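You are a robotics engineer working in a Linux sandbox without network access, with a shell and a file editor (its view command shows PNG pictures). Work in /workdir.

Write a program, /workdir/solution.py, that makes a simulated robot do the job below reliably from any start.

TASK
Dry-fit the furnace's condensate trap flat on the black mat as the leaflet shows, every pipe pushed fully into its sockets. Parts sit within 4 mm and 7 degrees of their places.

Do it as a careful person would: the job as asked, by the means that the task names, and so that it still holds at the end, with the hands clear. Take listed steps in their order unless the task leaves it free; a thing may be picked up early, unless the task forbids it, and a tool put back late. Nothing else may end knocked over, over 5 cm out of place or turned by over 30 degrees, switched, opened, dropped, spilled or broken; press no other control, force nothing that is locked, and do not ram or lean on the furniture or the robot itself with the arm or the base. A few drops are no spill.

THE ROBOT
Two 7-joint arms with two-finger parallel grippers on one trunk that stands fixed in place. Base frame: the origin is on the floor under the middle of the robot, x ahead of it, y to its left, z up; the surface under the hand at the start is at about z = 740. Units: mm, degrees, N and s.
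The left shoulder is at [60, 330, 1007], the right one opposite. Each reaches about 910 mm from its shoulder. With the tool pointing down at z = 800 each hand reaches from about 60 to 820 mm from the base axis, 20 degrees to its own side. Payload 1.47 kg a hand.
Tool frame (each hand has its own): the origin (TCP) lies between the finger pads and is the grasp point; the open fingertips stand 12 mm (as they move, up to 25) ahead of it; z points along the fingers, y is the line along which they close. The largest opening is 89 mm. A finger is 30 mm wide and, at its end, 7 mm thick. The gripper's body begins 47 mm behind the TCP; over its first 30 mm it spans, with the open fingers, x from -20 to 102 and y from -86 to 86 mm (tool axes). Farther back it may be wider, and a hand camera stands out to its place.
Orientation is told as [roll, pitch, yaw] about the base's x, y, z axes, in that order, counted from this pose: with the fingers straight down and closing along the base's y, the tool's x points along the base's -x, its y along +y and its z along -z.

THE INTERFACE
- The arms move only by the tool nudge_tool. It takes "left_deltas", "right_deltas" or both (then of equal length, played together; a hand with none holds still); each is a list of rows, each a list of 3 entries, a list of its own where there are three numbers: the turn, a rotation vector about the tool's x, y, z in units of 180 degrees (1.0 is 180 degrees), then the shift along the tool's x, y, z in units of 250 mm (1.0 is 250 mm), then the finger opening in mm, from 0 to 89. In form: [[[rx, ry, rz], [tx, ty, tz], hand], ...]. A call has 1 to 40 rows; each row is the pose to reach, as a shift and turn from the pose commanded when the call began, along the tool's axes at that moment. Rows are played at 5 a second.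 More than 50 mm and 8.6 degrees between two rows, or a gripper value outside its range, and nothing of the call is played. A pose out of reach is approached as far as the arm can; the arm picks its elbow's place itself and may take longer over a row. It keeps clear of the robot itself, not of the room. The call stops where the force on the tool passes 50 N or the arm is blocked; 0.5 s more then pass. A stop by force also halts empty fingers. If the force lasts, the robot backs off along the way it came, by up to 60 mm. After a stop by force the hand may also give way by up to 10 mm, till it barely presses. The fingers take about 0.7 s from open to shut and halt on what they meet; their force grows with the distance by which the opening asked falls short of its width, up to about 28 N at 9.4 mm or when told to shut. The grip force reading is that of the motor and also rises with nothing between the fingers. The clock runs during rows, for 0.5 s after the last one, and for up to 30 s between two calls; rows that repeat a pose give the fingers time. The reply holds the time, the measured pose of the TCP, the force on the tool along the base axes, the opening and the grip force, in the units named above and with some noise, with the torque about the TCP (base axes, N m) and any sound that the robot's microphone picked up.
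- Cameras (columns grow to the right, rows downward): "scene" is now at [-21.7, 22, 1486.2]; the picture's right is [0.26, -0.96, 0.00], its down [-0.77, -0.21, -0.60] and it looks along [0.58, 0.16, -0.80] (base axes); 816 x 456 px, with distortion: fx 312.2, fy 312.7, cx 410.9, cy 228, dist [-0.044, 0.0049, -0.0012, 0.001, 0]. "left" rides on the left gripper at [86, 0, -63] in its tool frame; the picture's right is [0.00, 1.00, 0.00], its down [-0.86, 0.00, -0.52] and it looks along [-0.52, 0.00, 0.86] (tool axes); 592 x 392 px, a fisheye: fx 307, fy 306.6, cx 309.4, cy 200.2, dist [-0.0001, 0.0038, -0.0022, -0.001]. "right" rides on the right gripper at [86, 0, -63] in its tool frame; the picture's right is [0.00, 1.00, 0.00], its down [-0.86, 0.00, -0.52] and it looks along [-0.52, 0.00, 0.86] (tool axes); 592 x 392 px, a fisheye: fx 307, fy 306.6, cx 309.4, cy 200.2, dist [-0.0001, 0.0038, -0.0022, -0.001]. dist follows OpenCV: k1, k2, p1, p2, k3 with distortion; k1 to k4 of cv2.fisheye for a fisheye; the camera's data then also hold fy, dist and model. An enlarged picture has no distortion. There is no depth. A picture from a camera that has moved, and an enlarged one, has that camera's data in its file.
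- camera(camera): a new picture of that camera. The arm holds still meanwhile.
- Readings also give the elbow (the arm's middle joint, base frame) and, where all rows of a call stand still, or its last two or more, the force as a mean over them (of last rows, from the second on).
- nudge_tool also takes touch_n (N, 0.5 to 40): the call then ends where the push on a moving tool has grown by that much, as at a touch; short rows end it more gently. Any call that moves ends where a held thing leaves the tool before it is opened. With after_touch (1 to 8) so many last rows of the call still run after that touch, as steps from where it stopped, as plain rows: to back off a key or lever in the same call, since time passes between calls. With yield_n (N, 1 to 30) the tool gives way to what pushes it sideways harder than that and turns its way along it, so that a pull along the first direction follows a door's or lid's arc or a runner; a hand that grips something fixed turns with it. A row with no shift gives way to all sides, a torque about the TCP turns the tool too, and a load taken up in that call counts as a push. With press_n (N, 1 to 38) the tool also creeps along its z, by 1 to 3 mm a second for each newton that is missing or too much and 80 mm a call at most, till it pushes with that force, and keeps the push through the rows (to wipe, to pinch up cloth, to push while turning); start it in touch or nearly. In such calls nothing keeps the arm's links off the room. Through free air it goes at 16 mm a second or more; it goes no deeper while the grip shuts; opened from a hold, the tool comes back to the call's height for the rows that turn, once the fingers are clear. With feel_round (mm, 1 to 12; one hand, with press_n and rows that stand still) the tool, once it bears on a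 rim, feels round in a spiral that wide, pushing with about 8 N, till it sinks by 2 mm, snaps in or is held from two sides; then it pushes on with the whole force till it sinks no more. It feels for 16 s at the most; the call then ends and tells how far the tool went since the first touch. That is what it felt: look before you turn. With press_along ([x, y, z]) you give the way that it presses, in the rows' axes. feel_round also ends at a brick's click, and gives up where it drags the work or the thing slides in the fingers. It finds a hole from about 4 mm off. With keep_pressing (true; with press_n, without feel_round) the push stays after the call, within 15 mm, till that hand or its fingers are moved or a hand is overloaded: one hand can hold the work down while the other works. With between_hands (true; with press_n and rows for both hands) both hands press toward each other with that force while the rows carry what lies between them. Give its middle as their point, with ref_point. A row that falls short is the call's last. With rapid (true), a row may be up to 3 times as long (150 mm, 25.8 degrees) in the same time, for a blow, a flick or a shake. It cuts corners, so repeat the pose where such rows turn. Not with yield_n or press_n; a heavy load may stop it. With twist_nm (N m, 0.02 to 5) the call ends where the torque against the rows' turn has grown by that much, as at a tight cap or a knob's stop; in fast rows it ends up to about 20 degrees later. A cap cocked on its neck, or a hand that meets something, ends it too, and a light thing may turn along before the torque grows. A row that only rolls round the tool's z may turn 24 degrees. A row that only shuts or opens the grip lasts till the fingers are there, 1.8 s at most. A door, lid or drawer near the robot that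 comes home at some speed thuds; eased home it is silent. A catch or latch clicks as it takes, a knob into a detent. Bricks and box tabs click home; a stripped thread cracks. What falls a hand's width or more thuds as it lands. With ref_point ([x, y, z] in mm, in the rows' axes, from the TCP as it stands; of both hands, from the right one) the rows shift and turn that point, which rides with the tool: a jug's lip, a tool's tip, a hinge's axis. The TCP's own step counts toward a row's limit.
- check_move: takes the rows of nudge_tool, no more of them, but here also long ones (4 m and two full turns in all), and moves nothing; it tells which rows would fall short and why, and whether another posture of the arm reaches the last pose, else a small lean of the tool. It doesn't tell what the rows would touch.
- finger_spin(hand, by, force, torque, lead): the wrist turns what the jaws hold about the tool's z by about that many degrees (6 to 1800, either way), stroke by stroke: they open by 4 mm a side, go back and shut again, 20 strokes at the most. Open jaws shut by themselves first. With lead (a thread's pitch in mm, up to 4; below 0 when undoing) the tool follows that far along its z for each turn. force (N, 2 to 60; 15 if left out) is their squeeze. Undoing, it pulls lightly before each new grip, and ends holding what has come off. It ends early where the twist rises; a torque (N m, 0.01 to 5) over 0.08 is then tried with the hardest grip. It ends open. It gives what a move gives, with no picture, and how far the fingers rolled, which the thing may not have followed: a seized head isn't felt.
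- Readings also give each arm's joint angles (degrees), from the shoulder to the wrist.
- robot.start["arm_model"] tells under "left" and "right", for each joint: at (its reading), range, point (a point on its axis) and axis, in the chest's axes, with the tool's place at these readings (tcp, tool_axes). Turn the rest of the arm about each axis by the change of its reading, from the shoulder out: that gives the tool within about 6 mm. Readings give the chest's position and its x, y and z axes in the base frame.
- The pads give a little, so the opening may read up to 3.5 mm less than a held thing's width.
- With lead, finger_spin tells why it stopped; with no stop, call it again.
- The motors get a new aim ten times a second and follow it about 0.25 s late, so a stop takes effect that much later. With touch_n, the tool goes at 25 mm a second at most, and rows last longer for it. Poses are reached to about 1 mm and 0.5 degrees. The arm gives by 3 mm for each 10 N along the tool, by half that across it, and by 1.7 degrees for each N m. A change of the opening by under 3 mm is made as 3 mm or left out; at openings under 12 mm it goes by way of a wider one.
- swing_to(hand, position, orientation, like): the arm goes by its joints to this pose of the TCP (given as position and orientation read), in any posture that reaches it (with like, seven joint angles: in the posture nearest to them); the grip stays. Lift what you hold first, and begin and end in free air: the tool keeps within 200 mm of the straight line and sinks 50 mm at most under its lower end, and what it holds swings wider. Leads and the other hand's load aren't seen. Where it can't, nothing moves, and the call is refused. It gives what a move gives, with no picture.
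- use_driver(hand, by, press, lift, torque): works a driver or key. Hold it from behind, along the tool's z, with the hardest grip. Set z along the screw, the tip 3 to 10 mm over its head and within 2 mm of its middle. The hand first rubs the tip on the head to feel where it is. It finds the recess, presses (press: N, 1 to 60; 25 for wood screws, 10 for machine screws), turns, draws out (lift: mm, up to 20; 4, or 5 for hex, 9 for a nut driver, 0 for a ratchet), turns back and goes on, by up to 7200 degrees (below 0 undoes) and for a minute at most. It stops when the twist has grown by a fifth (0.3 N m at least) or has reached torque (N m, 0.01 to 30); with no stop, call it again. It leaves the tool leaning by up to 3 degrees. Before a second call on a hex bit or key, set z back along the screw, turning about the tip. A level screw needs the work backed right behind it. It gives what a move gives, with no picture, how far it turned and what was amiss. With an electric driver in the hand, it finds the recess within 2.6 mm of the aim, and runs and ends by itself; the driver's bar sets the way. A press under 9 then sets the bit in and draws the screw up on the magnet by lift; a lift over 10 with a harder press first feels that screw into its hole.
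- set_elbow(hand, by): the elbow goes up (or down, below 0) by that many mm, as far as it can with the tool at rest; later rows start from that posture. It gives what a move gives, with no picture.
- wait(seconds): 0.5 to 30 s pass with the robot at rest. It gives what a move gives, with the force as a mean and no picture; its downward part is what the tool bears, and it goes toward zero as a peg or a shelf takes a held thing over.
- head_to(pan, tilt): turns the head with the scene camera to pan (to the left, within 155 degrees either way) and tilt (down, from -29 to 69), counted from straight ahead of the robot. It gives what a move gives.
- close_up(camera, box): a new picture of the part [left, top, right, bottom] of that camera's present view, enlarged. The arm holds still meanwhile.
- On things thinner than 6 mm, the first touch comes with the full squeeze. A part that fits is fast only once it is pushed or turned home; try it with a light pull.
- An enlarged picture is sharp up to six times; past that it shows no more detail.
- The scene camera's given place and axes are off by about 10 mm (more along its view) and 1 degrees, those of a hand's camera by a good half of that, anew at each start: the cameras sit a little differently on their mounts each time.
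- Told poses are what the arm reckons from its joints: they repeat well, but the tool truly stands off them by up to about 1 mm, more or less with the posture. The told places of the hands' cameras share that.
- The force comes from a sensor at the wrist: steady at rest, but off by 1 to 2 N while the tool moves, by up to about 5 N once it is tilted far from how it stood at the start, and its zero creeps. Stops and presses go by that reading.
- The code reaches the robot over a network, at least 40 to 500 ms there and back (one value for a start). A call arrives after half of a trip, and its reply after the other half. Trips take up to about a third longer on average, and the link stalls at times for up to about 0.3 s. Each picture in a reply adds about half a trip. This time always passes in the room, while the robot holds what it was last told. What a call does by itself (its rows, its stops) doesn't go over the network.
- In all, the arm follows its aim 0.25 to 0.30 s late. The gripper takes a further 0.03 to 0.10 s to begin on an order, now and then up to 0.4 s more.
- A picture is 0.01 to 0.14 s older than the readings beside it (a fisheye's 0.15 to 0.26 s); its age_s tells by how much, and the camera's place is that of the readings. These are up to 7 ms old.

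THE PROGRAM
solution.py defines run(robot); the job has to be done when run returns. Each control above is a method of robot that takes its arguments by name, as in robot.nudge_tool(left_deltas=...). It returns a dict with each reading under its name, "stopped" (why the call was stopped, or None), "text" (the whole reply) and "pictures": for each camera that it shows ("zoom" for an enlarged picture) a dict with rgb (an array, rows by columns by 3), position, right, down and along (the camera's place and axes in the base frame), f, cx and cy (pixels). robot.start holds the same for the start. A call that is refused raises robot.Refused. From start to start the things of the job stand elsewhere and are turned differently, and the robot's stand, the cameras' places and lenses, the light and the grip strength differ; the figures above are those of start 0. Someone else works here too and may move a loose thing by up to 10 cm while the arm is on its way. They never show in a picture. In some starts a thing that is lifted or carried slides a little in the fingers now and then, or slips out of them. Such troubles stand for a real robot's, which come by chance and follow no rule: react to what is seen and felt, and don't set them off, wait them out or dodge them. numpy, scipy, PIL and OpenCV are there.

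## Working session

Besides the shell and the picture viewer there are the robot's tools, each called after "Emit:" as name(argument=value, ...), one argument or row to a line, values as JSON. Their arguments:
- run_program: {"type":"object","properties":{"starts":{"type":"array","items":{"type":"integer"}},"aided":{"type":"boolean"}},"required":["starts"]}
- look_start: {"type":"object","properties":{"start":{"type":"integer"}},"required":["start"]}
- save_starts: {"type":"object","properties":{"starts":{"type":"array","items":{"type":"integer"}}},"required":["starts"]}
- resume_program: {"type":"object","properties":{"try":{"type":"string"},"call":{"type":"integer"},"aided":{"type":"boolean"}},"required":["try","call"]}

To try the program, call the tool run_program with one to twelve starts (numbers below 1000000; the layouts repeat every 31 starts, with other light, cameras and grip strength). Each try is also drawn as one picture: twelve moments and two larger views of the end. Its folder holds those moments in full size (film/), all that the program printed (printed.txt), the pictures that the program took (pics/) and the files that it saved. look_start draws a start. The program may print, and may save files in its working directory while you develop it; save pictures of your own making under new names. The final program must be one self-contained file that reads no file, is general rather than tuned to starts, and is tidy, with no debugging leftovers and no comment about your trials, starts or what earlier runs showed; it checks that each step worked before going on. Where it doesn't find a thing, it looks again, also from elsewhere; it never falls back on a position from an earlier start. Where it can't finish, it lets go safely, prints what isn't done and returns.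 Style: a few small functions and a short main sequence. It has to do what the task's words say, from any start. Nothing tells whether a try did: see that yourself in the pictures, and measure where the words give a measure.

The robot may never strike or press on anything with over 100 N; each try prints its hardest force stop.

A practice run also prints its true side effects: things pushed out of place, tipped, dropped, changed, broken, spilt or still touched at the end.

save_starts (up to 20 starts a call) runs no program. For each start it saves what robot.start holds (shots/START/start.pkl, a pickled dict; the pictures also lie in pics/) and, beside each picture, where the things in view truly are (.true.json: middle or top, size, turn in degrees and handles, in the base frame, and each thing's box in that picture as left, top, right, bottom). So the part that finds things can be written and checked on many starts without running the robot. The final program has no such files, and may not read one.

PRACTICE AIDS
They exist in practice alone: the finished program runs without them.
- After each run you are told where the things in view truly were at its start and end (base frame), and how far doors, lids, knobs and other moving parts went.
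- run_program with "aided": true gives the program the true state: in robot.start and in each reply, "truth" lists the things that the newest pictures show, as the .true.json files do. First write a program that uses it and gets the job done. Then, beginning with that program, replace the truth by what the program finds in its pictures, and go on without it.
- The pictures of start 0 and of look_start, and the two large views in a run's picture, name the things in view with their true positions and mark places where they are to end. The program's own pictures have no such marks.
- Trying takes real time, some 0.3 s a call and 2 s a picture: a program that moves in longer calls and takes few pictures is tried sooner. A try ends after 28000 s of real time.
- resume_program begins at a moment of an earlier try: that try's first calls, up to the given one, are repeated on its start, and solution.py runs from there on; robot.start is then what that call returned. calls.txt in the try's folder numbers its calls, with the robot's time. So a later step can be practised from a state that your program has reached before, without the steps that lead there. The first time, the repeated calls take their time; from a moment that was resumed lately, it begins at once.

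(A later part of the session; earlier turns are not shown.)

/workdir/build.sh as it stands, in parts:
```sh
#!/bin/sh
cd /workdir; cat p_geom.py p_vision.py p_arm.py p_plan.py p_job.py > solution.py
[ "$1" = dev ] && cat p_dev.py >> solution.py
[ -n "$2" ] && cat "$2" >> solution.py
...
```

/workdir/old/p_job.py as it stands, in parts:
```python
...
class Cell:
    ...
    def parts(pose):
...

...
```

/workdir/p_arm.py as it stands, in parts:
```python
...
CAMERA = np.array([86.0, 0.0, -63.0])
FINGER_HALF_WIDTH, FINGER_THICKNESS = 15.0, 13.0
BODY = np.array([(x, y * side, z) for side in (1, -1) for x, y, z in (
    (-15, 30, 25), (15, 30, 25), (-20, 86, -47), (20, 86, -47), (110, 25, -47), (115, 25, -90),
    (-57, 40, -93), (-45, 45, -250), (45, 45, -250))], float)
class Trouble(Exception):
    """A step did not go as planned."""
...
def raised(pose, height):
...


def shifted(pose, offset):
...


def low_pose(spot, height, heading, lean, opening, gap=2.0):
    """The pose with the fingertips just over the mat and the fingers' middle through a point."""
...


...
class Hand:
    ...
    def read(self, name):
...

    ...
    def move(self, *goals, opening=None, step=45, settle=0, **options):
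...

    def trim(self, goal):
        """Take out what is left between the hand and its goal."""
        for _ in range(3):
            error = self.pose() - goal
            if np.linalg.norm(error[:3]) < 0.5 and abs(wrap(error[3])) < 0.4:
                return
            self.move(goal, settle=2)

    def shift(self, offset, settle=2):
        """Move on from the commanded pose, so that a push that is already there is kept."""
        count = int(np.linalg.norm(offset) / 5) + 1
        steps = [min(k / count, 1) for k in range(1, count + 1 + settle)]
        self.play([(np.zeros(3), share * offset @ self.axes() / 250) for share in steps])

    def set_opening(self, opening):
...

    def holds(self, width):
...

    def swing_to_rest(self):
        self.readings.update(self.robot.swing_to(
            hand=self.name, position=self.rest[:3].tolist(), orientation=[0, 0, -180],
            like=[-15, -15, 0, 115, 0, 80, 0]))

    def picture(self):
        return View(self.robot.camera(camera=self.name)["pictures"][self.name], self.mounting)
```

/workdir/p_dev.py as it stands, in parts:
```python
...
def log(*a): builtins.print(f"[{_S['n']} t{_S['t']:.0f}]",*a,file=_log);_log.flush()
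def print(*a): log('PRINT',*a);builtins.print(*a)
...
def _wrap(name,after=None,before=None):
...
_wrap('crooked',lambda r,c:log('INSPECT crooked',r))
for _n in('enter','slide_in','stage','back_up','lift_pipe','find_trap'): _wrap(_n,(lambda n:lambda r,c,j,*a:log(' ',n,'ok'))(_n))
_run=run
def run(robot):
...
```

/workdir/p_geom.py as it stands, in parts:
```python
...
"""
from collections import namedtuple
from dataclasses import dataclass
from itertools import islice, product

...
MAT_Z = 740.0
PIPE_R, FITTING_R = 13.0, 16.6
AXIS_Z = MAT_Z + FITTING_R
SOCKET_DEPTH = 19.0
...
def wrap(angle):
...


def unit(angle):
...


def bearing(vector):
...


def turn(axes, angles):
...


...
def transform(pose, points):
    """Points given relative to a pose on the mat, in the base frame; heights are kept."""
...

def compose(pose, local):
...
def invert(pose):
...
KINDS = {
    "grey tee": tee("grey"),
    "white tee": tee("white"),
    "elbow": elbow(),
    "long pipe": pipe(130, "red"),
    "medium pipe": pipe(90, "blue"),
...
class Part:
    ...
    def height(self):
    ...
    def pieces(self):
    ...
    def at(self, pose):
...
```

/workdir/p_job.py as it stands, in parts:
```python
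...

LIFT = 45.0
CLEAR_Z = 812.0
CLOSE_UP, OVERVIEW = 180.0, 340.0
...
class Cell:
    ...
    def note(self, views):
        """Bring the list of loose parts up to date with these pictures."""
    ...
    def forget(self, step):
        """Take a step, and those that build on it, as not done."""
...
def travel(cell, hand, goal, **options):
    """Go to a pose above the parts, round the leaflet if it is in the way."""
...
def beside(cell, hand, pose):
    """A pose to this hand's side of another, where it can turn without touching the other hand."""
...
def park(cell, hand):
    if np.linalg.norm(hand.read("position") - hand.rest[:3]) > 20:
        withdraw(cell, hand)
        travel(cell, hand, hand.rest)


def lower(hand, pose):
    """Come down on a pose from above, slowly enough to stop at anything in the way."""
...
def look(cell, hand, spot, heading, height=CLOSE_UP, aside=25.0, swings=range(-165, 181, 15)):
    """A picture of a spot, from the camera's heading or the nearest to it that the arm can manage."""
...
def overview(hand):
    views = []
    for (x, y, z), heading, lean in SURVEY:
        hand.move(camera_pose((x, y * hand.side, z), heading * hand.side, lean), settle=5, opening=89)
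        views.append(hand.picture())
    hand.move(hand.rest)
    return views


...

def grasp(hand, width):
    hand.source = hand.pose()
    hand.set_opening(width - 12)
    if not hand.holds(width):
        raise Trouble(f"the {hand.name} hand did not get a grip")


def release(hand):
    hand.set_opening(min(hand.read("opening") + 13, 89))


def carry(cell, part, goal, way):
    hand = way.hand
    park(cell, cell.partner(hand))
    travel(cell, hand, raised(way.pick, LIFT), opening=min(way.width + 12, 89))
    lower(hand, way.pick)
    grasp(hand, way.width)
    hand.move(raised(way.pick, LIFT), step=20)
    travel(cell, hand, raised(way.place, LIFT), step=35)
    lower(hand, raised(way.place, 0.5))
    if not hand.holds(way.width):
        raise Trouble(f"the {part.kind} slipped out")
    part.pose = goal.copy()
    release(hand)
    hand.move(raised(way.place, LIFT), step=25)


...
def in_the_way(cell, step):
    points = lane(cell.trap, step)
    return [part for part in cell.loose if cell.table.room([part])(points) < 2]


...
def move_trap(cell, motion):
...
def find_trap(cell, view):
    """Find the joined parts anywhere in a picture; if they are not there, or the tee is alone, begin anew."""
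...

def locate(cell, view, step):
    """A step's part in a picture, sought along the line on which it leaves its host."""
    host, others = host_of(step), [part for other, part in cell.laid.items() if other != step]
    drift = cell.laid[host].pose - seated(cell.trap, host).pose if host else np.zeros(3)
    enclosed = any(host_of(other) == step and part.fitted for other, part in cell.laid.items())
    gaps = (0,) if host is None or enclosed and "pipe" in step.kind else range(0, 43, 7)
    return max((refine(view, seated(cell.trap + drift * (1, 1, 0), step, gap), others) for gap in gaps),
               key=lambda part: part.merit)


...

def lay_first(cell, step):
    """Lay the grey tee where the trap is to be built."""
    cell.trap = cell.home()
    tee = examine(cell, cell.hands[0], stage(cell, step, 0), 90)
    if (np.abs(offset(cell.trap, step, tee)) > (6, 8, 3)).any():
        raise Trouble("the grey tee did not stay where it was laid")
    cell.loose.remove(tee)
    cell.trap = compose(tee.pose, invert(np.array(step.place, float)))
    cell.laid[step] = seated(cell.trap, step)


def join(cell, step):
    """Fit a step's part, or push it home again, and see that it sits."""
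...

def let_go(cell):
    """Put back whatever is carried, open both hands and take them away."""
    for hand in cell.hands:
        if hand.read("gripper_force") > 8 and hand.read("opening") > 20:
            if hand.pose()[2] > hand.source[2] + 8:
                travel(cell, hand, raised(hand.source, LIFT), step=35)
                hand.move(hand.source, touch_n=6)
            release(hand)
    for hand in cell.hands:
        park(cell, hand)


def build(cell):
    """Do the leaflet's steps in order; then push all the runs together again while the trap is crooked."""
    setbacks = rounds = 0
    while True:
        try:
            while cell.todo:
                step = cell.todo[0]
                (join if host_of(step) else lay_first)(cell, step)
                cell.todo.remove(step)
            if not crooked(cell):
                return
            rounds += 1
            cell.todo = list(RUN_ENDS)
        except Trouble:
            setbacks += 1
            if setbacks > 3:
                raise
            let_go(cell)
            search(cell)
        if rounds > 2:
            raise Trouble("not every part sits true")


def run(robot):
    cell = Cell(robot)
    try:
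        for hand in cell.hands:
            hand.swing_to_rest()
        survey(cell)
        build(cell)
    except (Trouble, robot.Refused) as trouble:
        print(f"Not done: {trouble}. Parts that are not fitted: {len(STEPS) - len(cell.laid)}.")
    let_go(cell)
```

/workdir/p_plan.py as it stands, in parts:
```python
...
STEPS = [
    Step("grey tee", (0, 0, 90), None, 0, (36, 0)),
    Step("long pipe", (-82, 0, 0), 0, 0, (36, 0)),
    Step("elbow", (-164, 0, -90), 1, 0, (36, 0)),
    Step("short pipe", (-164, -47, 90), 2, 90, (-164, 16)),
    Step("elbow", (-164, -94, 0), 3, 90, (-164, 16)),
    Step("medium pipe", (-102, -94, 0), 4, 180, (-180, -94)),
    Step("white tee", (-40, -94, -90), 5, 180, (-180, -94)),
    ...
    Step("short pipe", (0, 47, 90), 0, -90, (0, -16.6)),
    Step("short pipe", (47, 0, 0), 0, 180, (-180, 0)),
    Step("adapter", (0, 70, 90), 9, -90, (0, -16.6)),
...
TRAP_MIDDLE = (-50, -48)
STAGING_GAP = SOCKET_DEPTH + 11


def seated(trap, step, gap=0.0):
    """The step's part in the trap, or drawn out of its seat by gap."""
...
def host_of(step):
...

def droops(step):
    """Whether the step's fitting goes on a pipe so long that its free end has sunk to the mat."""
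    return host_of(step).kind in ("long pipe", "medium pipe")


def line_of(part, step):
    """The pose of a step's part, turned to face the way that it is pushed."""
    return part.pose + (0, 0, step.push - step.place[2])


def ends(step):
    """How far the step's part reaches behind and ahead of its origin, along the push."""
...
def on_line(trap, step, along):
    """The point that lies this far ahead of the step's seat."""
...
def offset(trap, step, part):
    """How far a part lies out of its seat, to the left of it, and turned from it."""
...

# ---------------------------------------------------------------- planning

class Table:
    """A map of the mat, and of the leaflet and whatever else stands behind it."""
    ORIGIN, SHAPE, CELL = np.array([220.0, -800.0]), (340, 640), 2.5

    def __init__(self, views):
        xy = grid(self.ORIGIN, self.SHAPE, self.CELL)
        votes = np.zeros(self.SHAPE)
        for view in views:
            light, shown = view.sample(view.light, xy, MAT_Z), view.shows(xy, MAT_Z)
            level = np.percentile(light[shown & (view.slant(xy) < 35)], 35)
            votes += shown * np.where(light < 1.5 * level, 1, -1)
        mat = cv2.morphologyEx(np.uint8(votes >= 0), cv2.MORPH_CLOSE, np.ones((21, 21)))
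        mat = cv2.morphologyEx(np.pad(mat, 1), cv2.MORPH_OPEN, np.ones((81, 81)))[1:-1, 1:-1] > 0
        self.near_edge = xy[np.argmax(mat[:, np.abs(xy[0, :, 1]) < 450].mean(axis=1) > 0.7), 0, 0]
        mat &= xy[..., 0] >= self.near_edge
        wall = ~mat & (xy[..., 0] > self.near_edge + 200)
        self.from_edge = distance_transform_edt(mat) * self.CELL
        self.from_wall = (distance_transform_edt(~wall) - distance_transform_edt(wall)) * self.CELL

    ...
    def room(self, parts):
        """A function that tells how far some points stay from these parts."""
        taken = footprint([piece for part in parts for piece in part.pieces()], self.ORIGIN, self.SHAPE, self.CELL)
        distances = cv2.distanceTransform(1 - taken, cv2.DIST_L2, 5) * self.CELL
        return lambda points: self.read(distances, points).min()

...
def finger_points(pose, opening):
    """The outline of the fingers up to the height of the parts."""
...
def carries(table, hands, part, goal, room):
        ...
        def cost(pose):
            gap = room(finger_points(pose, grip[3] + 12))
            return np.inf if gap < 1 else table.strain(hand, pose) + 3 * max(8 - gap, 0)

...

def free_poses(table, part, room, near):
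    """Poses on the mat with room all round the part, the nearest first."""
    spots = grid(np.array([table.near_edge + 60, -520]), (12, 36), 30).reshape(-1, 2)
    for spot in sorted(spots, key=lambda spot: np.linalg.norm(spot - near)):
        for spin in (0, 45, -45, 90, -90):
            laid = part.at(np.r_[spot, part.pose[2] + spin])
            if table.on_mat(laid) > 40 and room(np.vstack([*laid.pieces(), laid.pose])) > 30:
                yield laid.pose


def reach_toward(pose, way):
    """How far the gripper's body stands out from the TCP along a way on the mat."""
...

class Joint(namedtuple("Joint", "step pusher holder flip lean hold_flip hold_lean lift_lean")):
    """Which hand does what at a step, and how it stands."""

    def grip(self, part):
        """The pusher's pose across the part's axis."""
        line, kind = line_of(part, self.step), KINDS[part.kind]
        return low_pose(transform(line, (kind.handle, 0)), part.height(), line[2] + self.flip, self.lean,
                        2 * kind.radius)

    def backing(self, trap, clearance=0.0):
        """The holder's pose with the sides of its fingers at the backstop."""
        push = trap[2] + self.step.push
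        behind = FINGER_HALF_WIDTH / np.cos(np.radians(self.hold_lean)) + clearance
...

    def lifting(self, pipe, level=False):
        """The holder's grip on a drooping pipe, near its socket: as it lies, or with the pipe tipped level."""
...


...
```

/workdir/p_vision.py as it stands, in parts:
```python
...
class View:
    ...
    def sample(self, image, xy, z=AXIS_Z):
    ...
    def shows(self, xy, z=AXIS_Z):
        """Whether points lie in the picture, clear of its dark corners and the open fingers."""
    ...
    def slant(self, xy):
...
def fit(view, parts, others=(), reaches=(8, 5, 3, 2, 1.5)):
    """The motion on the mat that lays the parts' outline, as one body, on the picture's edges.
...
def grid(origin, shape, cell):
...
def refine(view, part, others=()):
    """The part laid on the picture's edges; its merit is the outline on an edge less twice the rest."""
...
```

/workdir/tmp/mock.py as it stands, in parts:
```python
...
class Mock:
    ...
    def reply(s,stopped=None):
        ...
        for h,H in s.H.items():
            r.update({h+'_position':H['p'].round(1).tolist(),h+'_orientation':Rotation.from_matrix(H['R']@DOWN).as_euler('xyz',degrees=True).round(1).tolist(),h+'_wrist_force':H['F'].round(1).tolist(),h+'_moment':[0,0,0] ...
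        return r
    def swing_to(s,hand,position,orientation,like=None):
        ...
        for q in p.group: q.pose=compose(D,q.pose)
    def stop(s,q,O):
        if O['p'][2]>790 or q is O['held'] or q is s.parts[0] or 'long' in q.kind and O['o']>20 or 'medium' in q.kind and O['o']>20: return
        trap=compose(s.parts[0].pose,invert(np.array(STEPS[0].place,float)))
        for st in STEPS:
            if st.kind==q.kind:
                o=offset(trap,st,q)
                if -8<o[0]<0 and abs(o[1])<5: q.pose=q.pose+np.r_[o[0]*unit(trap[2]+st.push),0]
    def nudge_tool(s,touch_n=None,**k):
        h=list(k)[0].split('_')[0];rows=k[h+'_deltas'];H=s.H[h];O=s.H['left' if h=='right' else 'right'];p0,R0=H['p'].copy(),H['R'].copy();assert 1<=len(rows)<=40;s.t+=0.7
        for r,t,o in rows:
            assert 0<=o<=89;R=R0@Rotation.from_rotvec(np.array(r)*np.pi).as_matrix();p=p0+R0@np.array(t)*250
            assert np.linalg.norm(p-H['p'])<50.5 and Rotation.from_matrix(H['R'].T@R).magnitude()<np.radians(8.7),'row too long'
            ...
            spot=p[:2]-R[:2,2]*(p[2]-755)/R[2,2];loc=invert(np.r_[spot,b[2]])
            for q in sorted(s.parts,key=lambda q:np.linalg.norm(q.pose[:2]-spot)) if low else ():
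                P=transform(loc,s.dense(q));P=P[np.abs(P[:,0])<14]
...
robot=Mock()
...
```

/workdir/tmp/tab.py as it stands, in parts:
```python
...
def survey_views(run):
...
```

View /workdir/start0/pics/000_scene.png

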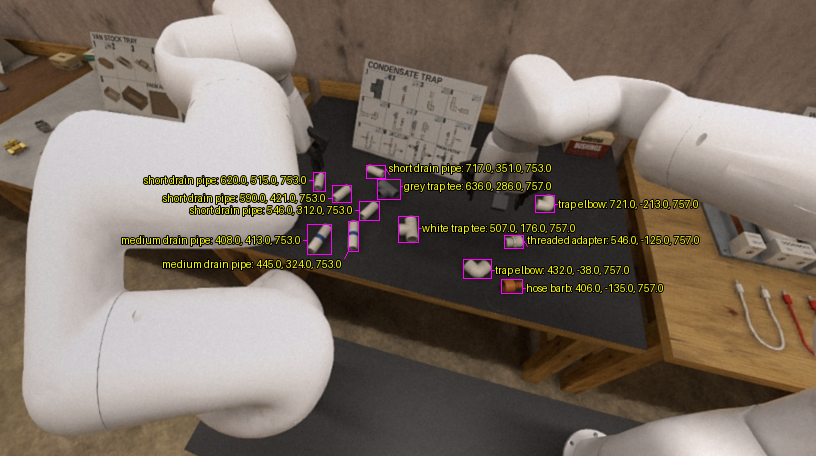

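```bash
cd /workdir && grep -n -B2 -A1 "left the tool\|slipped\|leaves" runs/020_*/log.txt | cut -c1-260 | head -40
```

```text
runs/020_start1/log.txt-11-[71 t193]  examine l long pipe [451.7 471.8  17.4] s1.00 err[-0.3 -0.2  0.4] z753.0 tilt90
runs/020_start1/log.txt-12-[71 t193]  carry l long pipe w 26 [451.7 471.8 767.5  17.4   0. ] -> [426.5  45.4 767.5  -0.    0. ]
runs/020_start1/log.txt:13:[77 t205]   reply: stopped in row 13 (left hand): the held thing left the tool; the commanded pose is now the measured one
runs/020_start1/log.txt:14:[77 t205] TROUBLE in carry the left hand was stopped: stopped in row 13 (left hand): the held thing left the tool; the commanded pose is now the measured one
runs/020_start1/log.txt-15-[78 t208] SEARCH ()
--
runs/020_start1/log.txt-144-[493 t1089]  examine l short pipe [620.  355.5 169.4] s0.99 err[1.  0.5 0.4] z753.0 tilt90
runs/020_start1/log.txt-145-[493 t1089]  carry l short pipe w 26 [620.  355.5 767.5 349.4   0. ] -> [535.2 120.9 767.5 267.3   0. ]
runs/020_start1/log.txt:146:[499 t1100]   reply: stopped in row 1 (left hand): the held thing left the tool; the commanded pose is now the measured one
runs/020_start1/log.txt-147-[499 t1100] TROUBLE in carry the left hand met something on its way down
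--
runs/020_start4/log.txt-168-[619 t1256]  examine l short pipe [610.4 393.2 162.2] s1.00 err[ 0.4 -0.8  0.2] z753.0 tilt90
runs/020_start4/log.txt-169-[619 t1256]  carry l short pipe w 26 [610.4 393.2 767.5 342.2   0. ] -> [550.3 118.2 767.5 266.4   0. ]
runs/020_start4/log.txt:170:[624 t1266]   reply: stopped in row 11 (left hand): the held thing left the tool; the commanded pose is now the measured one
runs/020_start4/log.txt:171:[624 t1266] TROUBLE in carry the left hand was stopped: stopped in row 11 (left hand): the held thing left the tool; the commanded pose is now the measured one
runs/020_start4/log.txt-172-[625 t1270] SEARCH ()
```

```bash
cd /workdir && sed -n '74,78p;495,500p' runs/020_start1/trace.txt | cut -c1-130; sed -n '621,625p' runs/020_start4/trace.txt | cut -c1-130; sed -n '15,20p;148,154p' runs/020_start1/log.txt | cut -c1-200; sed -n '173,178p' runs/020_start4/log.txt | cut -c1-200
```

```text
74 199.3 l 3 [451.9, 471.4, 767.4] [0.2, -0.1, -162.6] F [-0.1, 0.0, -0.4] M [0.02, -0.01, -0.01] o 37.5 0.2 | [379.9, -418.9, 100
75 200.6 l 2 [451.9, 471.4, 767.4] [0.2, 0.0, -162.6] F [-0.2, 0.3, 0.3] M [-0.05, 0.05, -0.01] o 26.0 27.5 | [379.9, -418.9, 1001
76 201.9 l 3 [451.7, 472.1, 812.1] [0.2, -0.1, -162.6] F [-0.1, -0.1, -0.7] M [0.03, -0.02, -0.01] o 26.0 28.5 | [380.0, -418.8, 1
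77 205.3 l 13 [424.6, 45.3, 810.0] [-0.5, 0.2, 179.9] F [-0.2, -0.2, -0.3] M [0.03, -0.02, -0.01] o 13.5 0.0 | [379.8, -419.0, 100
78 208.2 l 10 [379.2, 420.9, 1000.3] [0.1, 0.1, -180.0] F [0.2, -0.3, -0.2] M [0.06, 0.02, -0.01] o 13.5 0.1 | [380.0, -418.8, 100
495 1093.4 l 1 [619.9, 355.1, 767.3] [-0.1, -0.1, 169.5] F [0.2, 0.1, -0.2] M [-0.01, 0.04, 0.01] o 37.5 0.0 | [380.7, -419.5, 100
496 1094.7 l 2 [620.1, 355.3, 768.2] [-0.1, -0.1, 169.0] F [0.0, 0.3, -0.1] M [-0.04, 0.01, 0.0] o 26.0 27.5 | [380.7, -419.5, 100
497 1096.0 l 3 [620.5, 355.5, 812.4] [0.3, 0.1, 169.6] F [0.0, 0.0, -0.5] M [0.01, 0.02, -0.01] o 26.0 28.0 | [380.7, -419.5, 1001
498 1098.9 l 11 [535.2, 121.1, 810.9] [-0.3, -0.2, 87.4] F [0.3, 0.1, -0.5] M [-0.02, 0.05, -0.02] o 26.0 27.8 | [380.8, -419.6, 1
499 1100.2 l 1 [534.8, 120.6, 793.8] [-0.3, 0.0, 87.4] F [0.0, 0.2, -0.5] M [-0.03, 0.01, -0.01] o 13.5 0.0 | [380.8, -419.5, 1001
500 1101.2 l 1 [534.9, 120.4, 811.7] [0.0, 0.2, 87.5] F [-0.2, 0.1, -0.4] M [-0.02, -0.02, 0.0] o 13.5 0.0 | [380.7, -419.5, 1001.
621 1261.2 l 1 [610.8, 393.3, 767.6] [-0.1, 0.0, 162.3] F [-0.1, 0.2, -0.2] M [-0.03, 0.0, 0.02] o 37.6 0.1 | [381.0, -419.7, 1000
622 1262.4 l 2 [610.7, 393.2, 767.5] [-0.1, 0.0, 162.3] F [0.0, 0.1, -0.1] M [-0.03, 0.01, 0.02] o 26.1 27.7 | [381.0, -419.7, 100
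623 1263.7 l 3 [609.6, 393.6, 813.0] [-0.1, 0.0, 162.3] F [0.1, 0.2, -0.3] M [-0.02, 0.02, 0.02] o 26.1 27.7 | [381.0, -419.7, 100
624 1266.5 l 11 [550.5, 118.6, 811.6] [-0.1, -0.3, 86.1] F [0.0, 0.5, -0.2] M [-0.06, 0.01, 0.01] o 13.5 0.1 | [380.9, -419.8, 100
625 1269.7 l 13 [379.1, 420.3, 1000.0] [-0.1, -0.1, -179.8] F [0.1, 0.3, -0.1] M [-0.03, 0.02, 0.01] o 13.5 0.1 | [381.0, -419.7, 
[78 t208] SEARCH ()
[100 t255]  found 13 loose 1 laid
[100 t255] STEP 1 long pipe
[100 t255]  joint r (180, 16, 0, -9, 0)
[102 t272]  examine l long pipe [429.4 100.4   1.5] s1.00 err[ 0.4  0.4 -0.5] z753.0 tilt90
[102 t272]  carry l long pipe w 26 [429.4 100.4 767.5   1.5   0. ] -> [426.5  45.4 767.5  -0.    0. ]
[501 t1104] SEARCH ()
[523 t1151]  found 5 loose 9 laid
[523 t1151] STEP 9 short pipe
[523 t1151]  joint l (180, 16, 0, 9, 0)
[525 t1169]  examine l short pipe [536.6 122.5  87.4] s1.00 err[0.6 0.5 0.4] z753.0 tilt90
[525 t1169]  carry l short pipe w 26 [536.6 122.5 767.5 267.4   0. ] -> [535.2 120.9 767.5 267.3   0. ]
[533 t1182]   stage ok
[647 t1314]  found 5 loose 9 laid
[647 t1314] STEP 9 short pipe
[647 t1314]  joint l (180, 16, 0, 9, 0)
[649 t1332]  examine l short pipe [553.9 138.   92. ] s1.00 err[-0.1 -1.   0. ] z753.0 tilt90
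[649 t1332]  carry l short pipe w 26 [553.9 138.  767.5 272.    0. ] -> [550.3 118.2 767.5 266.4   0. ]
[660 t1348]   stage ok
```

```bash
cd /workdir && cp -r p_*.py old/ 2>/dev/null; python3 - <<'EOF'
import re
def sub(path, old, new, count=1):
    s=open(path).read()
    assert s.count(old)>=1, (path, old)
    open(path,'w').write(s.replace(old,new) if count==0 else s.replace(old,new,count))
def between(path, a, b, new):
    s=open(path).read();i=s.index(a);j=s.index(b,i) if b else len(s)
    open(path,'w').write(s[:i]+new+s[j:])

sub('p_geom.py','from collections import namedtuple\n','from collections import namedtuple\nfrom contextlib import suppress\n')
# ---- arm
sub('p_arm.py','FINGER_HALF_WIDTH, FINGER_THICKNESS = 15.0, 13.0\n','FINGER_HALF_WIDTH, FINGER_THICKNESS = 15.0, 13.0\nREST_POSTURE = [-10, -28, -5, 138, -2, 70, -14]\n')
between('p_arm.py','    def trim(','    def shift(','''    def trim(self, goal):
        """Take out what is left between the hand and its goal, half at a time."""
        for _ in range(3):
            error = self.pose() - goal
            error[3] = wrap(error[3])
            if np.linalg.norm(error[:3]) < 0.5 and abs(error[3]) < 0.4:
                return
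            self.move(goal + error / 2, settle=2)

''')
between('p_arm.py','    def swing_to_rest(','    def picture(','''    def unwind(self):
        """Swing to the rest pose, in a posture that leaves every joint room to turn."""
        if np.abs(self.read("joint angles") - REST_POSTURE).max() > 25:
            with suppress(self.robot.Refused):
                self.readings.update(self.robot.swing_to(
                    hand=self.name, position=self.rest[:3].tolist(), orientation=[0, 0, -180], like=REST_POSTURE))

''')
# ---- plan
sub('p_plan.py','(-164, 16))','(-164, 13.2))',0)
sub('p_plan.py','(-180, -94))','(-177.2, -94))',0)
sub('p_plan.py','(-180, 0))','(-177.2, 0))',0)
between('p_plan.py','def droops(','def line_of(','''def is_pipe(step):
    return step.kind.endswith("pipe")


''')
between('p_plan.py','        votes = np.zeros(self.SHAPE)','        wall = ~mat','''        dark, seen = np.zeros((2, *self.SHAPE))
        for view in views:
            light, shown = view.sample(view.light, xy, MAT_Z), view.shows(xy, MAT_Z)
            dark += shown & (light < 1.5 * np.percentile(light[shown & (view.slant(xy) < 35)], 35))
            seen += shown
        beside_robot = np.abs(np.abs(xy[0, :, 1]) - 290) < 160
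        share = dark[:, beside_robot].sum(axis=1) / (seen[:, beside_robot].sum(axis=1) + 1)
        self.near_edge = xy[np.argmax(gaussian_filter1d(share, 2, order=1)[:120]), 0, 0]
        mat = cv2.morphologyEx(np.uint8(2 * dark >= seen), cv2.MORPH_CLOSE, np.ones((21, 21)))
        mat = cv2.morphologyEx(np.pad(mat, 1), cv2.MORPH_OPEN, np.ones((81, 81)))[1:-1, 1:-1] > 0
        mat &= xy[..., 0] >= self.near_edge
''')
sub('p_plan.py','"""A function that tells how far some points stay from these parts."""','"""A function that tells how far each of some points lies from these parts."""')
sub('p_plan.py','return lambda points: self.read(distances, points).min()','return lambda points: self.read(distances, points)')
sub('p_plan.py','gap = room(finger_points(pose, grip[3] + 12))','gap = room(finger_points(pose, grip[3] + 12)).min()')
sub('p_plan.py','room(np.vstack([*laid.pieces(), laid.pose])) > 30','room(np.vstack([*laid.pieces(), laid.pose])).min() > 30')
sub('p_plan.py','def free_poses(','''def detour(table, way, room):
    """A stop between pick and place that leads round the other parts rather than over them."""
    hand, middle = way.hand, raised((way.pick + way.place) / 2, LIFT)
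    twist = (hand.twist(way.pick) + hand.twist(way.place)) / 2

    def cost(stop):
        legs = [np.linspace(end[:2], stop[:2], 30) for end in (way.pick, way.place)]
        lengths = [np.linalg.norm(leg[-1] - leg[0]) * (1 + 8 * np.mean(room(leg) < 30)) for leg in legs]
        return sum(lengths) + np.ptp(lengths) / 100 + table.strain(hand, stop)

    spots = grid(middle[:2] - 240, (17, 17), 30).reshape(-1, 2)
    spots = [middle[:2], *spots[table.read(table.from_edge, spots) > 70]]
    return min((np.r_[spot, middle[2], bearing(spot - hand.shoulder[:2]) + twist, middle[4]] for spot in spots),
               key=cost)


def free_poses(''')
sub('p_plan.py','# ---------------------------------------------------------------- planning\n\n','# ---------------------------------------------------------------- planning\n\nLIFT = 45.0\n\n\n')
sub('p_plan.py','hold_flip hold_lean lift_lean','hold_flip hold_lean')
between('p_plan.py','    def lifting(',None,'''    def pinch(self, pipe, level=False):
        """The pusher's grip behind the free end of the host pipe: as it sags, or with the pipe tipped level."""
        host = host_of(self.step)
        line, (rear, front) = line_of(pipe, host), ends(host)
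        pose = low_pose(transform(line, (rear + PINCH_AT, 0)), AXIS_Z, line[2] + self.flip, 0, 2 * PIPE_R)
        slope = level * SAG / (front - rear)
        return pose + (0, 0, slope * (front - rear - PINCH_AT), 0, np.degrees(slope) * unit(self.flip)[0])


def plan_joint(table, hands, trap, step):
    """The roles and postures that keep the hands farthest from each other and from their limits."""
    way = unit(trap[2] + step.push)

    def cost(joint):
        grip, hold = joint.grip(seated(trap, step)), joint.backing(trap)
        apart = (hold[:2] - grip[:2]) @ way - reach_toward(grip, way) - reach_toward(hold, -way)
        if apart < 12 or (grip[1] - hold[1]) * joint.pusher.side < -60:
            return np.inf
        poses = [joint.grip(seated(trap, step, STAGING_GAP))]
        if not is_pipe(step):
            poses.append(joint.pinch(seated(trap, host_of(step))))
        strain = sum(table.strain(joint.pusher, pose) for pose in poses) + table.strain(joint.holder, hold)
        return strain + 1.5 * max(45 - apart, 0) + abs(joint.lean) + 2 * abs(joint.hold_lean)

    postures = list(product((180, 0), (0, 8, -8, 16), (0, 180), (0, 9, -9)))
    best = min((Joint(step, *pair, *posture) for pair in (hands, hands[::-1]) for posture in postures), key=cost)
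    if np.isinf(cost(best)):
        raise Trouble("the hands cannot both get at the joint")
    return best

''')
sub('p_plan.py','STAGING_GAP = SOCKET_DEPTH + 11\n','STAGING_GAP = SOCKET_DEPTH + 11\nSAG, PINCH_AT = 3.2, 22.0  # how low a pipe\'s free end hangs, and how far behind it the pipe is gripped\n')
# ---- job
sub('p_job.py','LIFT = 45.0\n','')
sub('p_job.py','        travel(cell, hand, hand.rest)\n','        travel(cell, hand, hand.rest)\n        hand.unwind()\n')
sub('p_job.py','    hand.move(hand.rest)\n    return views','    hand.move(hand.rest)\n    hand.unwind()\n    return views')
between('p_job.py','def grasp(','def release(','''def take(cell, hand, pose, width):
    travel(cell, hand, raised(pose, LIFT), opening=min(width + 12, 89))
    lower(hand, pose)
    hand.source = pose
    hand.set_opening(width - 12)
    if not hand.holds(width):
        raise Trouble(f"the {hand.name} hand did not get a grip")


''')
sub('p_job.py','''    travel(cell, hand, raised(way.pick, LIFT), opening=min(way.width + 12, 89))
    lower(hand, way.pick)
    grasp(hand, way.width)
    hand.move(raised(way.pick, LIFT), step=20)
    travel(cell, hand, raised(way.place, LIFT), step=35)
''','''    stops = detour(cell.table, way, cell.table.room(cell.others(part))), raised(way.place, LIFT)
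    take(cell, hand, way.pick, way.width)
    hand.move(raised(way.pick, LIFT), step=20)
    for stop in stops:
        travel(cell, hand, stop, step=35)
''')
sub('p_job.py','cell.table.room([part])(points) < 2','cell.table.room([part])(points).min() < 2')
between('p_job.py','def locate(','def lay_first(','''def enclosed(cell, step):
    """Whether the step's part is a pipe that has a fitting at its other end too."""
    return is_pipe(step) and any(host_of(other) == step for other in cell.laid)


def anchor_of(step):
    """The fitting from which the step's pipe, or the pipe that takes its fitting, sets out."""
    host = host_of(step) or step
    return host_of(host) if is_pipe(host) else host


def anchored(cell, step):
    """The trap's frame, shifted to where the step's anchor was seen."""
    anchor = anchor_of(step)
    return cell.trap + (cell.laid[anchor].pose - seated(cell.trap, anchor).pose) * (1, 1, 0)


def locate(cell, view, step):
    """A step's part in a picture: where it last lay, or along the line on which it leaves its host."""
    trap, others = anchored(cell, step), [part for other, part in cell.laid.items() if other != step]
    part = refine(view, cell.laid[step], others)
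    if enclosed(cell, step):
        part.pose[:2] += offset(trap, step, part)[0] * unit(trap[2] + step.push)
    elif step in cell.todo[:1] or part.support < 0.7:
        tries = [refine(view, seated(trap, step, gap), others) for gap in range(0, 43, 7)]
        part = max(part, *tries, key=lambda part: part.merit)
    part.fitted = offset(trap, step, part)[0] < SOCKET_DEPTH - 4
    return part


def errors(cell, trap):
    """How far the finished steps' parts lie off their places, leaving out the pipes between fittings."""
    return np.array([offset(trap, step, part) for step, part in cell.laid.items()
                     if step.host is None or part.fitted and step not in cell.todo[:1] and not enclosed(cell, step)])


def measure(cell, hand, spot, heading, height, aside=25.0):
    """Find the trap as a whole, then each of its parts that is in view, then the frame that suits them best."""
    view = look(cell, hand, spot, heading, height, aside)
    fitted, staged = ([part for part in cell.laid.values() if part.fitted == state] for state in (True, False))
    whole = fit(view, fitted, staged, (12, 8, 5, 3, 2, 1.5))
    if whole.support < 0.4:
        find_trap(cell, look(cell, hand, transform(cell.trap, TRAP_MIDDLE), heading, OVERVIEW))
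        raise Trouble("the trap was not where it had been")
    move_trap(cell, whole.motion)
    for step in [step for step in STEPS if step in cell.laid and view.holds(cell.laid[step], 38)]:
        part = cell.laid[step] = locate(cell, view, step)
        astray = (np.abs(offset(cell.trap, step, part)) > (48, 20, 15)).any()
        if (part.merit < 0 or astray) and not enclosed(cell, step):
            cell.forget(step)
            raise Trouble(f"the {step.kind} was not where it had been")
    cell.trap = least_squares(lambda trap: (errors(cell, trap) * (1, 1, 0.5)).ravel(), cell.trap).x
    cell.note([view])


def measure_joint(cell, joint):
    """Measure with the pusher's camera; how far the step's part is out of its seat, aside and turned."""
    step = joint.step
    rear = ends(step)[0] - STAGING_GAP
    front = np.linalg.norm(np.subtract(step.place, anchor_of(step).place)[:2]) + 25
    measure(cell, joint.pusher, on_line(cell.trap, step, (rear + front) / 2), cell.trap[2] + step.push + joint.flip,
            max(CLOSE_UP, 1.1 * (front - rear)))
    return offset(anchored(cell, step), step, cell.laid[step])


def crooked(cell):
    """Look at the whole trap from above; whether a part is more than a little off its place."""
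    measure(cell, cell.hands[0], transform(cell.trap, TRAP_MIDDLE), 0, 300, 55)
    out, aside, spin = errors(cell, cell.trap).T
    return np.hypot(out, aside).max() > 2.5 or np.abs(spin).max() > 4.5


# ---------------------------------------------------------------- joining

SQUEEZE_N, JAM_N = 2.5, 8.0
DRAW = 10.0


def glide(hand, goal):
    """Slide what the hand holds a short way, in which nothing should resist it."""
    hand.move(goal, step=1.5, settle=1, touch_n=JAM_N)
    if hand.readings["stopped"] and np.linalg.norm(hand.read("position") - goal[:3]) > 2:
        raise Trouble(f"what the {hand.name} hand holds has caught")


def thread(cell, joint):
    """Start a fitting on its pipe: stand it at the sagging end, then lift the pipe and draw it in."""
    step, hand, host = joint.step, joint.pusher, host_of(joint.step)
    fitting, pipe = cell.laid[step], cell.laid[host]
    line = compose(pipe.pose, invert(np.array(host.place, float)))
    cell.laid[step] = seated(line, step, SOCKET_DEPTH + 1)
    take(cell, hand, joint.grip(fitting), 2 * FITTING_R)
    glide(hand, joint.grip(cell.laid[step]))
    hand.trim(joint.grip(cell.laid[step]))
    release(hand)
    take(cell, hand, joint.pinch(pipe), 2 * PIPE_R)
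    level = joint.pinch(pipe, level=True)
    hand.move(level, settle=2)
    hand.trim(level)
    glide(hand, shifted(level, -DRAW * unit(line[2] + step.push)))
    release(hand)


def back_up(cell, joint):
    """Set the holder's fingers behind the far end of the run; they stand apart at the tee's open socket."""
    hand, clear = joint.holder, joint.backing(cell.trap, 9)
    opening = 14 if joint.step.backstop == STEPS[0].backstop else 0
    travel(cell, hand, beside(cell, hand, raised(clear, LIFT)), opening=opening)
    hand.move(raised(clear, LIFT), settle=2)
    lower(hand, clear)
    hand.move(joint.backing(cell.trap, 1), step=3, settle=2)


def aim(cell, joint, trap, gap):
    """The pusher's pose that holds its part at the socket's height, this far in front of the seat."""
    part = cell.laid[joint.step]
    return raised(joint.grip(part.at(seated(trap, joint.step, gap).pose)), AXIS_Z - part.height())


def enter(cell, joint):
    """Bring a pipe's end into its socket."""
    step, host = joint.step, host_of(joint.step)
    mouth = on_line(cell.trap, step, ends(step)[1] - SOCKET_DEPTH)
    seen = transform(compose(cell.laid[host].pose, invert(seated(cell.trap, host).pose)), mouth)
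    start, goal = (aim(cell, joint, cell.trap + np.r_[seen - mouth, 0], gap) for gap in (STAGING_GAP - 3, 10))
    joint.pusher.move(start, step=4, settle=2)
    joint.pusher.trim(start)
    glide(joint.pusher, goal)


def squeeze(joint, way):
    """Press the run together with the holder, till the pusher feels it."""
    unloaded = joint.pusher.read("wrist_force")[:2]
    for _ in range(6):
        joint.holder.shift(np.r_[-2 * way, 0], settle=2)
        if (unloaded - joint.pusher.read("wrist_force")[:2]) @ way > SQUEEZE_N:
            return


def push_home(cell, joint):
    """Grip the step's part and slide it to the stop, while the other hand backs the trap."""
    step, pusher, holder, part = joint.step, joint.pusher, joint.holder, cell.laid[joint.step]
    take(cell, pusher, joint.grip(part), 2 * KINDS[step.kind].radius)
    back_up(cell, joint)
    if is_pipe(step) and not part.fitted:
        enter(cell, joint)
    glide(pusher, aim(cell, joint, cell.trap, 0))
    pusher.trim(aim(cell, joint, cell.trap, 0))
    squeeze(joint, unit(cell.trap[2] + step.push))
    holder.move(joint.backing(cell.trap, 9), step=2, settle=2)
    release(pusher)
    cell.laid[step] = seated(cell.trap, step)
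    park(cell, holder)


''')
between('p_job.py','    for _ in range(3):\n        held_trap','def let_go(','''    gap = measure_joint(cell, joint)[0]
    for _ in range(4):
        if not is_pipe(step) and gap > SOCKET_DEPTH - 4:
            thread(cell, joint)
            gap = measure_joint(cell, joint)[0]
            if gap > SOCKET_DEPTH + DRAW - 2.5:
                continue
        push_home(cell, joint)
        gap, _, spin = measure_joint(cell, joint)
        if gap < 2 and abs(spin) < 4.5:
            return
    raise Trouble(f"the {step.kind} does not go fully home")


''')
sub('p_job.py','setbacks > 3','setbacks > 8')
sub('p_job.py','            hand.swing_to_rest()\n','            hand.unwind()\n            hand.move(hand.rest)\n')
sub('p_dev.py',"('enter','slide_in','stage','back_up','lift_pipe','find_trap')","('thread','push_home','find_trap')")
sub('p_dev.py',"_run=run","""def _sq(r,j,w): log('  squeezed: pusher %.1f holder %.1f N, holder at %s'%(-j.pusher.read('wrist_force')[:2]@w,j.holder.read('wrist_force')[:2]@w,'%.1f'%((j.holder.pose()-j.backing(_S['cell'].trap))[:2]@w)))
_wrap('squeeze',_sq)
_wrap('survey',None,lambda c:_S.update(cell=c))
_run=run""")
sub('tmp/mock.py',"h+'_joint angles':[0]","h+'_joint angles':[0]*7")
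EOF
./build.sh dev && cat > tmp/plan.py <<'EOF'
import sys
sys.path.insert(0,'/workdir/tmp')
from tab import *
for run in sys.argv[1:]:
    V=survey_views(run);t=Table(V)
    hands=[Hand(None,{},n) for n in('left','right')]
    trap=np.array([max(t.near_edge+220,520),45,0.]);out=[]
    for k,st in enumerate(STEPS[1:],1):
        try: j=plan_joint(t,hands,trap,st);out.append('%d%s%d,%d,%d,%d'%(k,j.pusher.name[0],*j[3:]))
        except Trouble: out.append('%d:FAIL'%k)
    print(run,t.near_edge,' '.join(out))
EOF
OMP_NUM_THREADS=1 python3 tmp/plan.py 009_start0 009_start1 009_start12 009_start3 009_start5 009_start9 010_start13 010_start14 010_start8 020_start1 020_start2 020_start4 020_start7
```

```text
1361 solution.py
009_start0 327.5 1r180,8,0,0 2r180,0,0,0 3r180,16,0,9 4r180,16,0,9 5l180,16,0,9 6l180,0,0,0 7r180,16,0,9 8l180,0,0,0 9l180,16,0,9 10l180,0,0,0 11l180,16,0,9 12l180,0,0,0 13r180,16,0,9
009_start1 327.5 1r180,16,0,-9 2l180,16,180,0 3r180,16,0,9 4r180,16,0,9 5l180,16,0,9 6l180,0,0,0 7r180,16,0,9 8l0,0,0,0 9l180,16,0,9 10r0,0,0,0 11l180,16,0,9 12r0,8,0,0 13r180,16,0,9
009_start12 425.0 1r180,8,0,0 2r180,0,0,0 3r180,16,0,9 4r180,16,0,9 5r180,16,0,9 6r180,0,0,0 7r180,16,0,9 8r180,-8,0,0 9l180,16,0,9 10l180,-8,0,0 11l180,16,0,9 12l180,-8,0,0 13r180,16,0,9
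009_start3 430.0 1r180,8,0,0 2r180,0,0,0 3r180,16,0,9 4r180,16,0,9 5r180,16,0,9 6r180,0,0,0 7r180,16,0,9 8r180,-8,0,0 9l180,16,0,9 10l180,-8,0,0 11l180,16,0,9 12l180,-8,0,0 13r180,16,0,9
009_start5 277.5 1l180,8,0,0 2l180,0,0,0 3r180,16,0,9 4r180,16,0,9 5l180,16,0,9 6l180,0,0,0 7r180,16,0,9 8l180,0,0,0 9l180,16,0,9 10l180,0,0,0 11l180,16,0,9 12l180,0,0,0 13r180,16,0,9
009_start9 430.0 1r180,8,0,0 2r180,0,0,0 3r180,16,0,9 4r180,16,0,9 5r180,16,0,9 6r180,0,0,0 7r180,16,0,9 8r180,-8,0,0 9l180,16,0,9 10l180,-8,0,0 11l180,16,0,9 12l180,-8,0,0 13r180,16,0,9
010_start13 325.0 1r180,8,0,0 2r180,0,0,0 3r180,16,0,9 4r180,16,0,9 5l180,16,0,9 6l180,0,0,0 7r180,16,0,9 8l180,0,0,0 9l180,16,0,9 10l180,0,0,0 11l180,16,0,9 12l180,0,0,0 13r180,16,0,9
010_start14 280.0 1l180,8,0,0 2l180,0,0,0 3r180,16,0,9 4r180,16,0,9 5l180,16,0,9 6l180,0,0,0 7r180,16,0,9 8l180,0,0,0 9l180,16,0,9 10l180,0,0,0 11l180,16,0,9 12l180,0,0,0 13r180,16,0,9
010_start8 325.0 1r180,8,0,0 2r180,0,0,0 3r180,16,0,9 4r180,16,0,9 5l180,16,0,9 6l180,0,0,0 7r180,16,0,9 8l180,0,0,0 9l180,16,0,9 10l180,0,0,0 11l180,16,0,9 12l180,0,0,0 13r180,16,0,9
020_start1 325.0 1r180,16,0,-9 2l180,16,180,0 3r180,16,0,9 4r180,16,0,9 5l180,16,0,9 6l180,0,0,0 7r180,16,0,9 8l0,0,0,0 9l180,16,0,9 10r0,0,0,0 11l180,16,0,9 12r0,8,0,0 13r180,16,0,9
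020_start2 330.0 1r180,8,0,0 2r180,0,0,0 3r180,16,0,9 4r180,16,0,9 5l180,16,0,9 6l180,0,0,0 7r180,16,0,9 8l180,0,0,0 9l180,16,0,9 10l180,0,0,0 11l180,16,0,9 12l180,0,0,0 13r180,16,0,9
020_start4 322.5 1r180,8,0,0 2r180,0,0,0 3r180,16,0,9 4r180,16,0,9 5l180,16,0,9 6l180,0,0,0 7r180,16,0,9 8l180,0,0,0 9l180,16,0,9 10l180,0,0,0 11l180,16,0,9 12l180,0,0,0 13r180,16,0,9
020_start7 427.5 1r180,8,0,0 2r180,0,0,0 3r180,16,0,9 4r180,16,0,9 5r180,16,0,9 6r180,0,0,0 7r180,16,0,9 8r180,-8,0,0 9l180,16,0,9 10l180,-8,0,0 11l180,16,0,9 12l180,-8,0,0 13r180,16,0,9
```

```bash
cd /workdir && python3 - <<'EOF'
s=open('tmp/mock.py').read()
i=s.index("    def stop(s,q,O):");j=s.index("    def nudge_tool")
s=s[:i]+'''    def stop(s,q,O):
        if O['p'][2]>790 or q is s.parts[0]: return
        trap=compose(s.parts[0].pose,invert(np.array(STEPS[0].place,float)))
        for st in STEPS:
            if st.kind==q.kind:
                o=offset(trap,st,q)
                if -8<o[0]<0 and abs(o[1])<5: q.pose=q.pose+np.r_[o[0]*unit(trap[2]+st.push),0]
                if abs(o[0])<9 and abs(o[1])<5 and not is_pipe(st):
                    h=host_of(st);u=min((u for u in s.parts if u.kind==h.kind),key=lambda u:np.linalg.norm(u.pose[:2]-seated(trap,h).pose[:2]))
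                    u.pose=u.pose+np.r_[max(offset(trap,h,u)[0]-max(o[0],0),0)*unit(trap[2]+st.push),0]
'''+s[j:]
open('tmp/mock.py','w').write(s)
EOF
(OMP_NUM_THREADS=1 timeout 560 python3 tmp/mock.py 3 > tmp/m3.txt 2>&1 &  OMP_NUM_THREADS=1 timeout 560 python3 tmp/mock.py 5 0.1 > tmp/m5.txt 2>&1; wait); cat tmp/m3.txt tmp/m5.txt; grep -v "examine\|TRUE" tmp/mock/3/log.txt | cut -c1-170 | head -40
```

```text
Not done: the right hand did not get a grip. Parts that are not fitted: 9.
MOCK 3 FAIL 3 t1089 edge 293 [669.8 188.5   3.3] {'TROUBLE': 9, 'SEARCH': 8, ' carry': 7}
Not done: the right hand did not get a grip. Parts that are not fitted: 9.
MOCK 5 FAIL 3 t1052 edge 401 [854.8  85.5  -8.6] {'TROUBLE': 9, 'SEARCH': 8, ' carry': 5}
[42 t96] survey edge 292.5 14 parts [array([-6.6,  0.2, -5.7,  0.3, -0.8, -0.4]), array([  2.9,   4.7, -12.8,  -0.2,   0.1,  -0.2])]
[42 t96] STEP 0
[46 t106]  carry l adapter w 33 [454.4  31.3 767.  313.6   0. ] -> [382.5 200.  767.  403.4   0. ]
[59 t131]  carry r grey tee w 52.6 [ 515.6 -408.   764.7  262.5    0. ] -> [520.   54.7 764.7   0.    0. ]
[72 t157] STEP 1 long pipe
[72 t157]  joint l (180, 8, 0, 0)
[74 t161]  carry l long pipe w 26 [476.4 198.7 767.5  40.9   0. ] -> [408.1  45.1 767.5  -0.    0. ]
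[85 t181]   measure l trap [520.1  44.9  -0. ] | 0:0.0,0.0,0.0 1:30.0,0.1,0.0
[101 t210]   squeezed: pusher 0.0 holder 0.0 N, holder at -11.1
[107 t223]   push_home ok
[110 t226]   measure l trap [520.   44.9   0.1] | 0:0.0,-0.0,0.0 1:0.0,0.1,-0.1
[110 t226] STEP 2 elbow
[110 t226]  joint l (180, 0, 0, 0)
[114 t240]  carry r elbow w 52 [ 337.9 -265.   764.8  260.5    0. ] -> [330.   34.8 764.8   0.1   0. ]
[127 t268]   measure l trap [520.1  45.   -0.1] | 0:-0.0,0.0,0.0 1:0.0,-0.1,0.1 2:30.1,-0.7,-0.1
[139 t288]   thread ok
[142 t291]   measure l trap [520.   45.   -0.1] | 0:0.0,-0.0,0.0 1:0.0,-0.1,0.1 2:19.9,-0.5,0.3
[156 t317]   squeezed: pusher 0.0 holder 0.0 N, holder at -11.0
[162 t329]   push_home ok
[165 t333]   measure l trap [520.2  45.   -0.1] | 0:0.0,0.0,0.0 1:-0.0,-0.1,0.1 2:0.1,-0.1,0.0
[165 t333] STEP 3 short pipe
[165 t333]  joint r (180, 16, 0, 9)
[169 t346]  carry r barb w 33 [419.6 -30.7 767.  424.9   0. ] -> [ 352.5 -250.   767.   469.8    0. ]
[182 t370]  carry l short pipe w 26 [596.8 152.2 769.7 314.7 -10. ] -> [356.  -18.7 769.7 269.9 -10. ]
[195 t396]   measure r trap [520.1  45.   -0.1] | 1:-0.1,-0.1,0.0 2:0.1,0.0,0.1 3:29.7,-0.0,0.1
[211 t426]   squeezed: pusher 0.0 holder 0.0 N, holder at -11.1
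[217 t439]   push_home ok
[220 t443]   measure r trap [520.1  45.   -0.1] | 1:-0.1,-0.1,0.1 2:0.1,-0.0,-0.0 3:0.2,-0.0,-0.1
[220 t443] STEP 4 elbow
[220 t443]  joint r (180, 16, 0, 9)
[222 t447]  carry r elbow w 52 [ 547.2 -191.9  764.8  425.     0. ] -> [366.  -74.9 764.8  89.9   0. ]
[233 t472]   measure r trap [520.1  44.9  -0.1] | 1:-0.1,-0.3,0.1 2:0.1,0.0,0.1 3:-0.0,-0.1,-0.1 4:29.9,-0.4,0.1
[245 t492]   thread ok
[248 t495]   measure r trap [520.1  45.   -0.1] | 1:-0.1,-0.2,-0.2 2:0.1,-0.0,0.0 3:0.0,-0.0,-0.1 4:19.9,0.1,-0.1
[251 t501] TROUBLE in push_home the right hand did not get a grip
[255 t509] SEARCH ()
[279 t563]  found 9 loose 5 laid
[279 t563] STEP 4 elbow
[279 t563]  joint r (180, 16, 0, 9)
[281 t568]   measure r trap [520.1  45.   -0.1] | 1:-0.1,-0.1,0.1 2:0.1,-0.0,0.0 3:0.0,0.0,-0.0 4:19.9,0.1,-0.1
```

```bash
cd /workdir && sed -i 's/for q in sorted(s.parts,key=lambda q:np.linalg.norm(q.pose\[:2\]-spot)) if low else ():/for q in sorted(s.parts,key=lambda q:("pipe" in q.kind,np.linalg.norm(q.pose[:2]-spot))) if low else ():/' tmp/mock.py && (OMP_NUM_THREADS=1 timeout 560 python3 tmp/mock.py 3 > tmp/m3.txt 2>&1 &  OMP_NUM_THREADS=1 timeout 560 python3 tmp/mock.py 5 0.1 > tmp/m5.txt 2>&1; wait); cat tmp/m3.txt tmp/m5.txt; grep "TROUBLE\|MOCK" tmp/mock/[35]/log.txt | cut -c1-170 | head -30
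```

```text
MOCK 3 OK 14 t1393 edge 293 [669.8 188.5   3.3] {' carry': 17}
Not done: no way to move the medium pipe. Parts that are not fitted: 9.
MOCK 5 FAIL 5 t955 edge 401 [854.8  85.5  -8.6] {'moved': 1, 'TROUBLE': 9, 'SEARCH': 8, ' carry': 5}
tmp/mock/5/log.txt:[230 t463] MOCK moved medium pipe
tmp/mock/5/log.txt:[257 t516] TROUBLE in join no way to move the medium pipe
tmp/mock/5/log.txt:[283 t577] TROUBLE in join no way to move the medium pipe
tmp/mock/5/log.txt:[307 t631] TROUBLE in join no way to move the medium pipe
tmp/mock/5/log.txt:[331 t685] TROUBLE in join no way to move the medium pipe
tmp/mock/5/log.txt:[355 t739] TROUBLE in join no way to move the medium pipe
tmp/mock/5/log.txt:[379 t793] TROUBLE in join no way to move the medium pipe
tmp/mock/5/log.txt:[403 t847] TROUBLE in join no way to move the medium pipe
tmp/mock/5/log.txt:[427 t901] TROUBLE in join no way to move the medium pipe
tmp/mock/5/log.txt:[451 t955] TROUBLE in join no way to move the medium pipe
```

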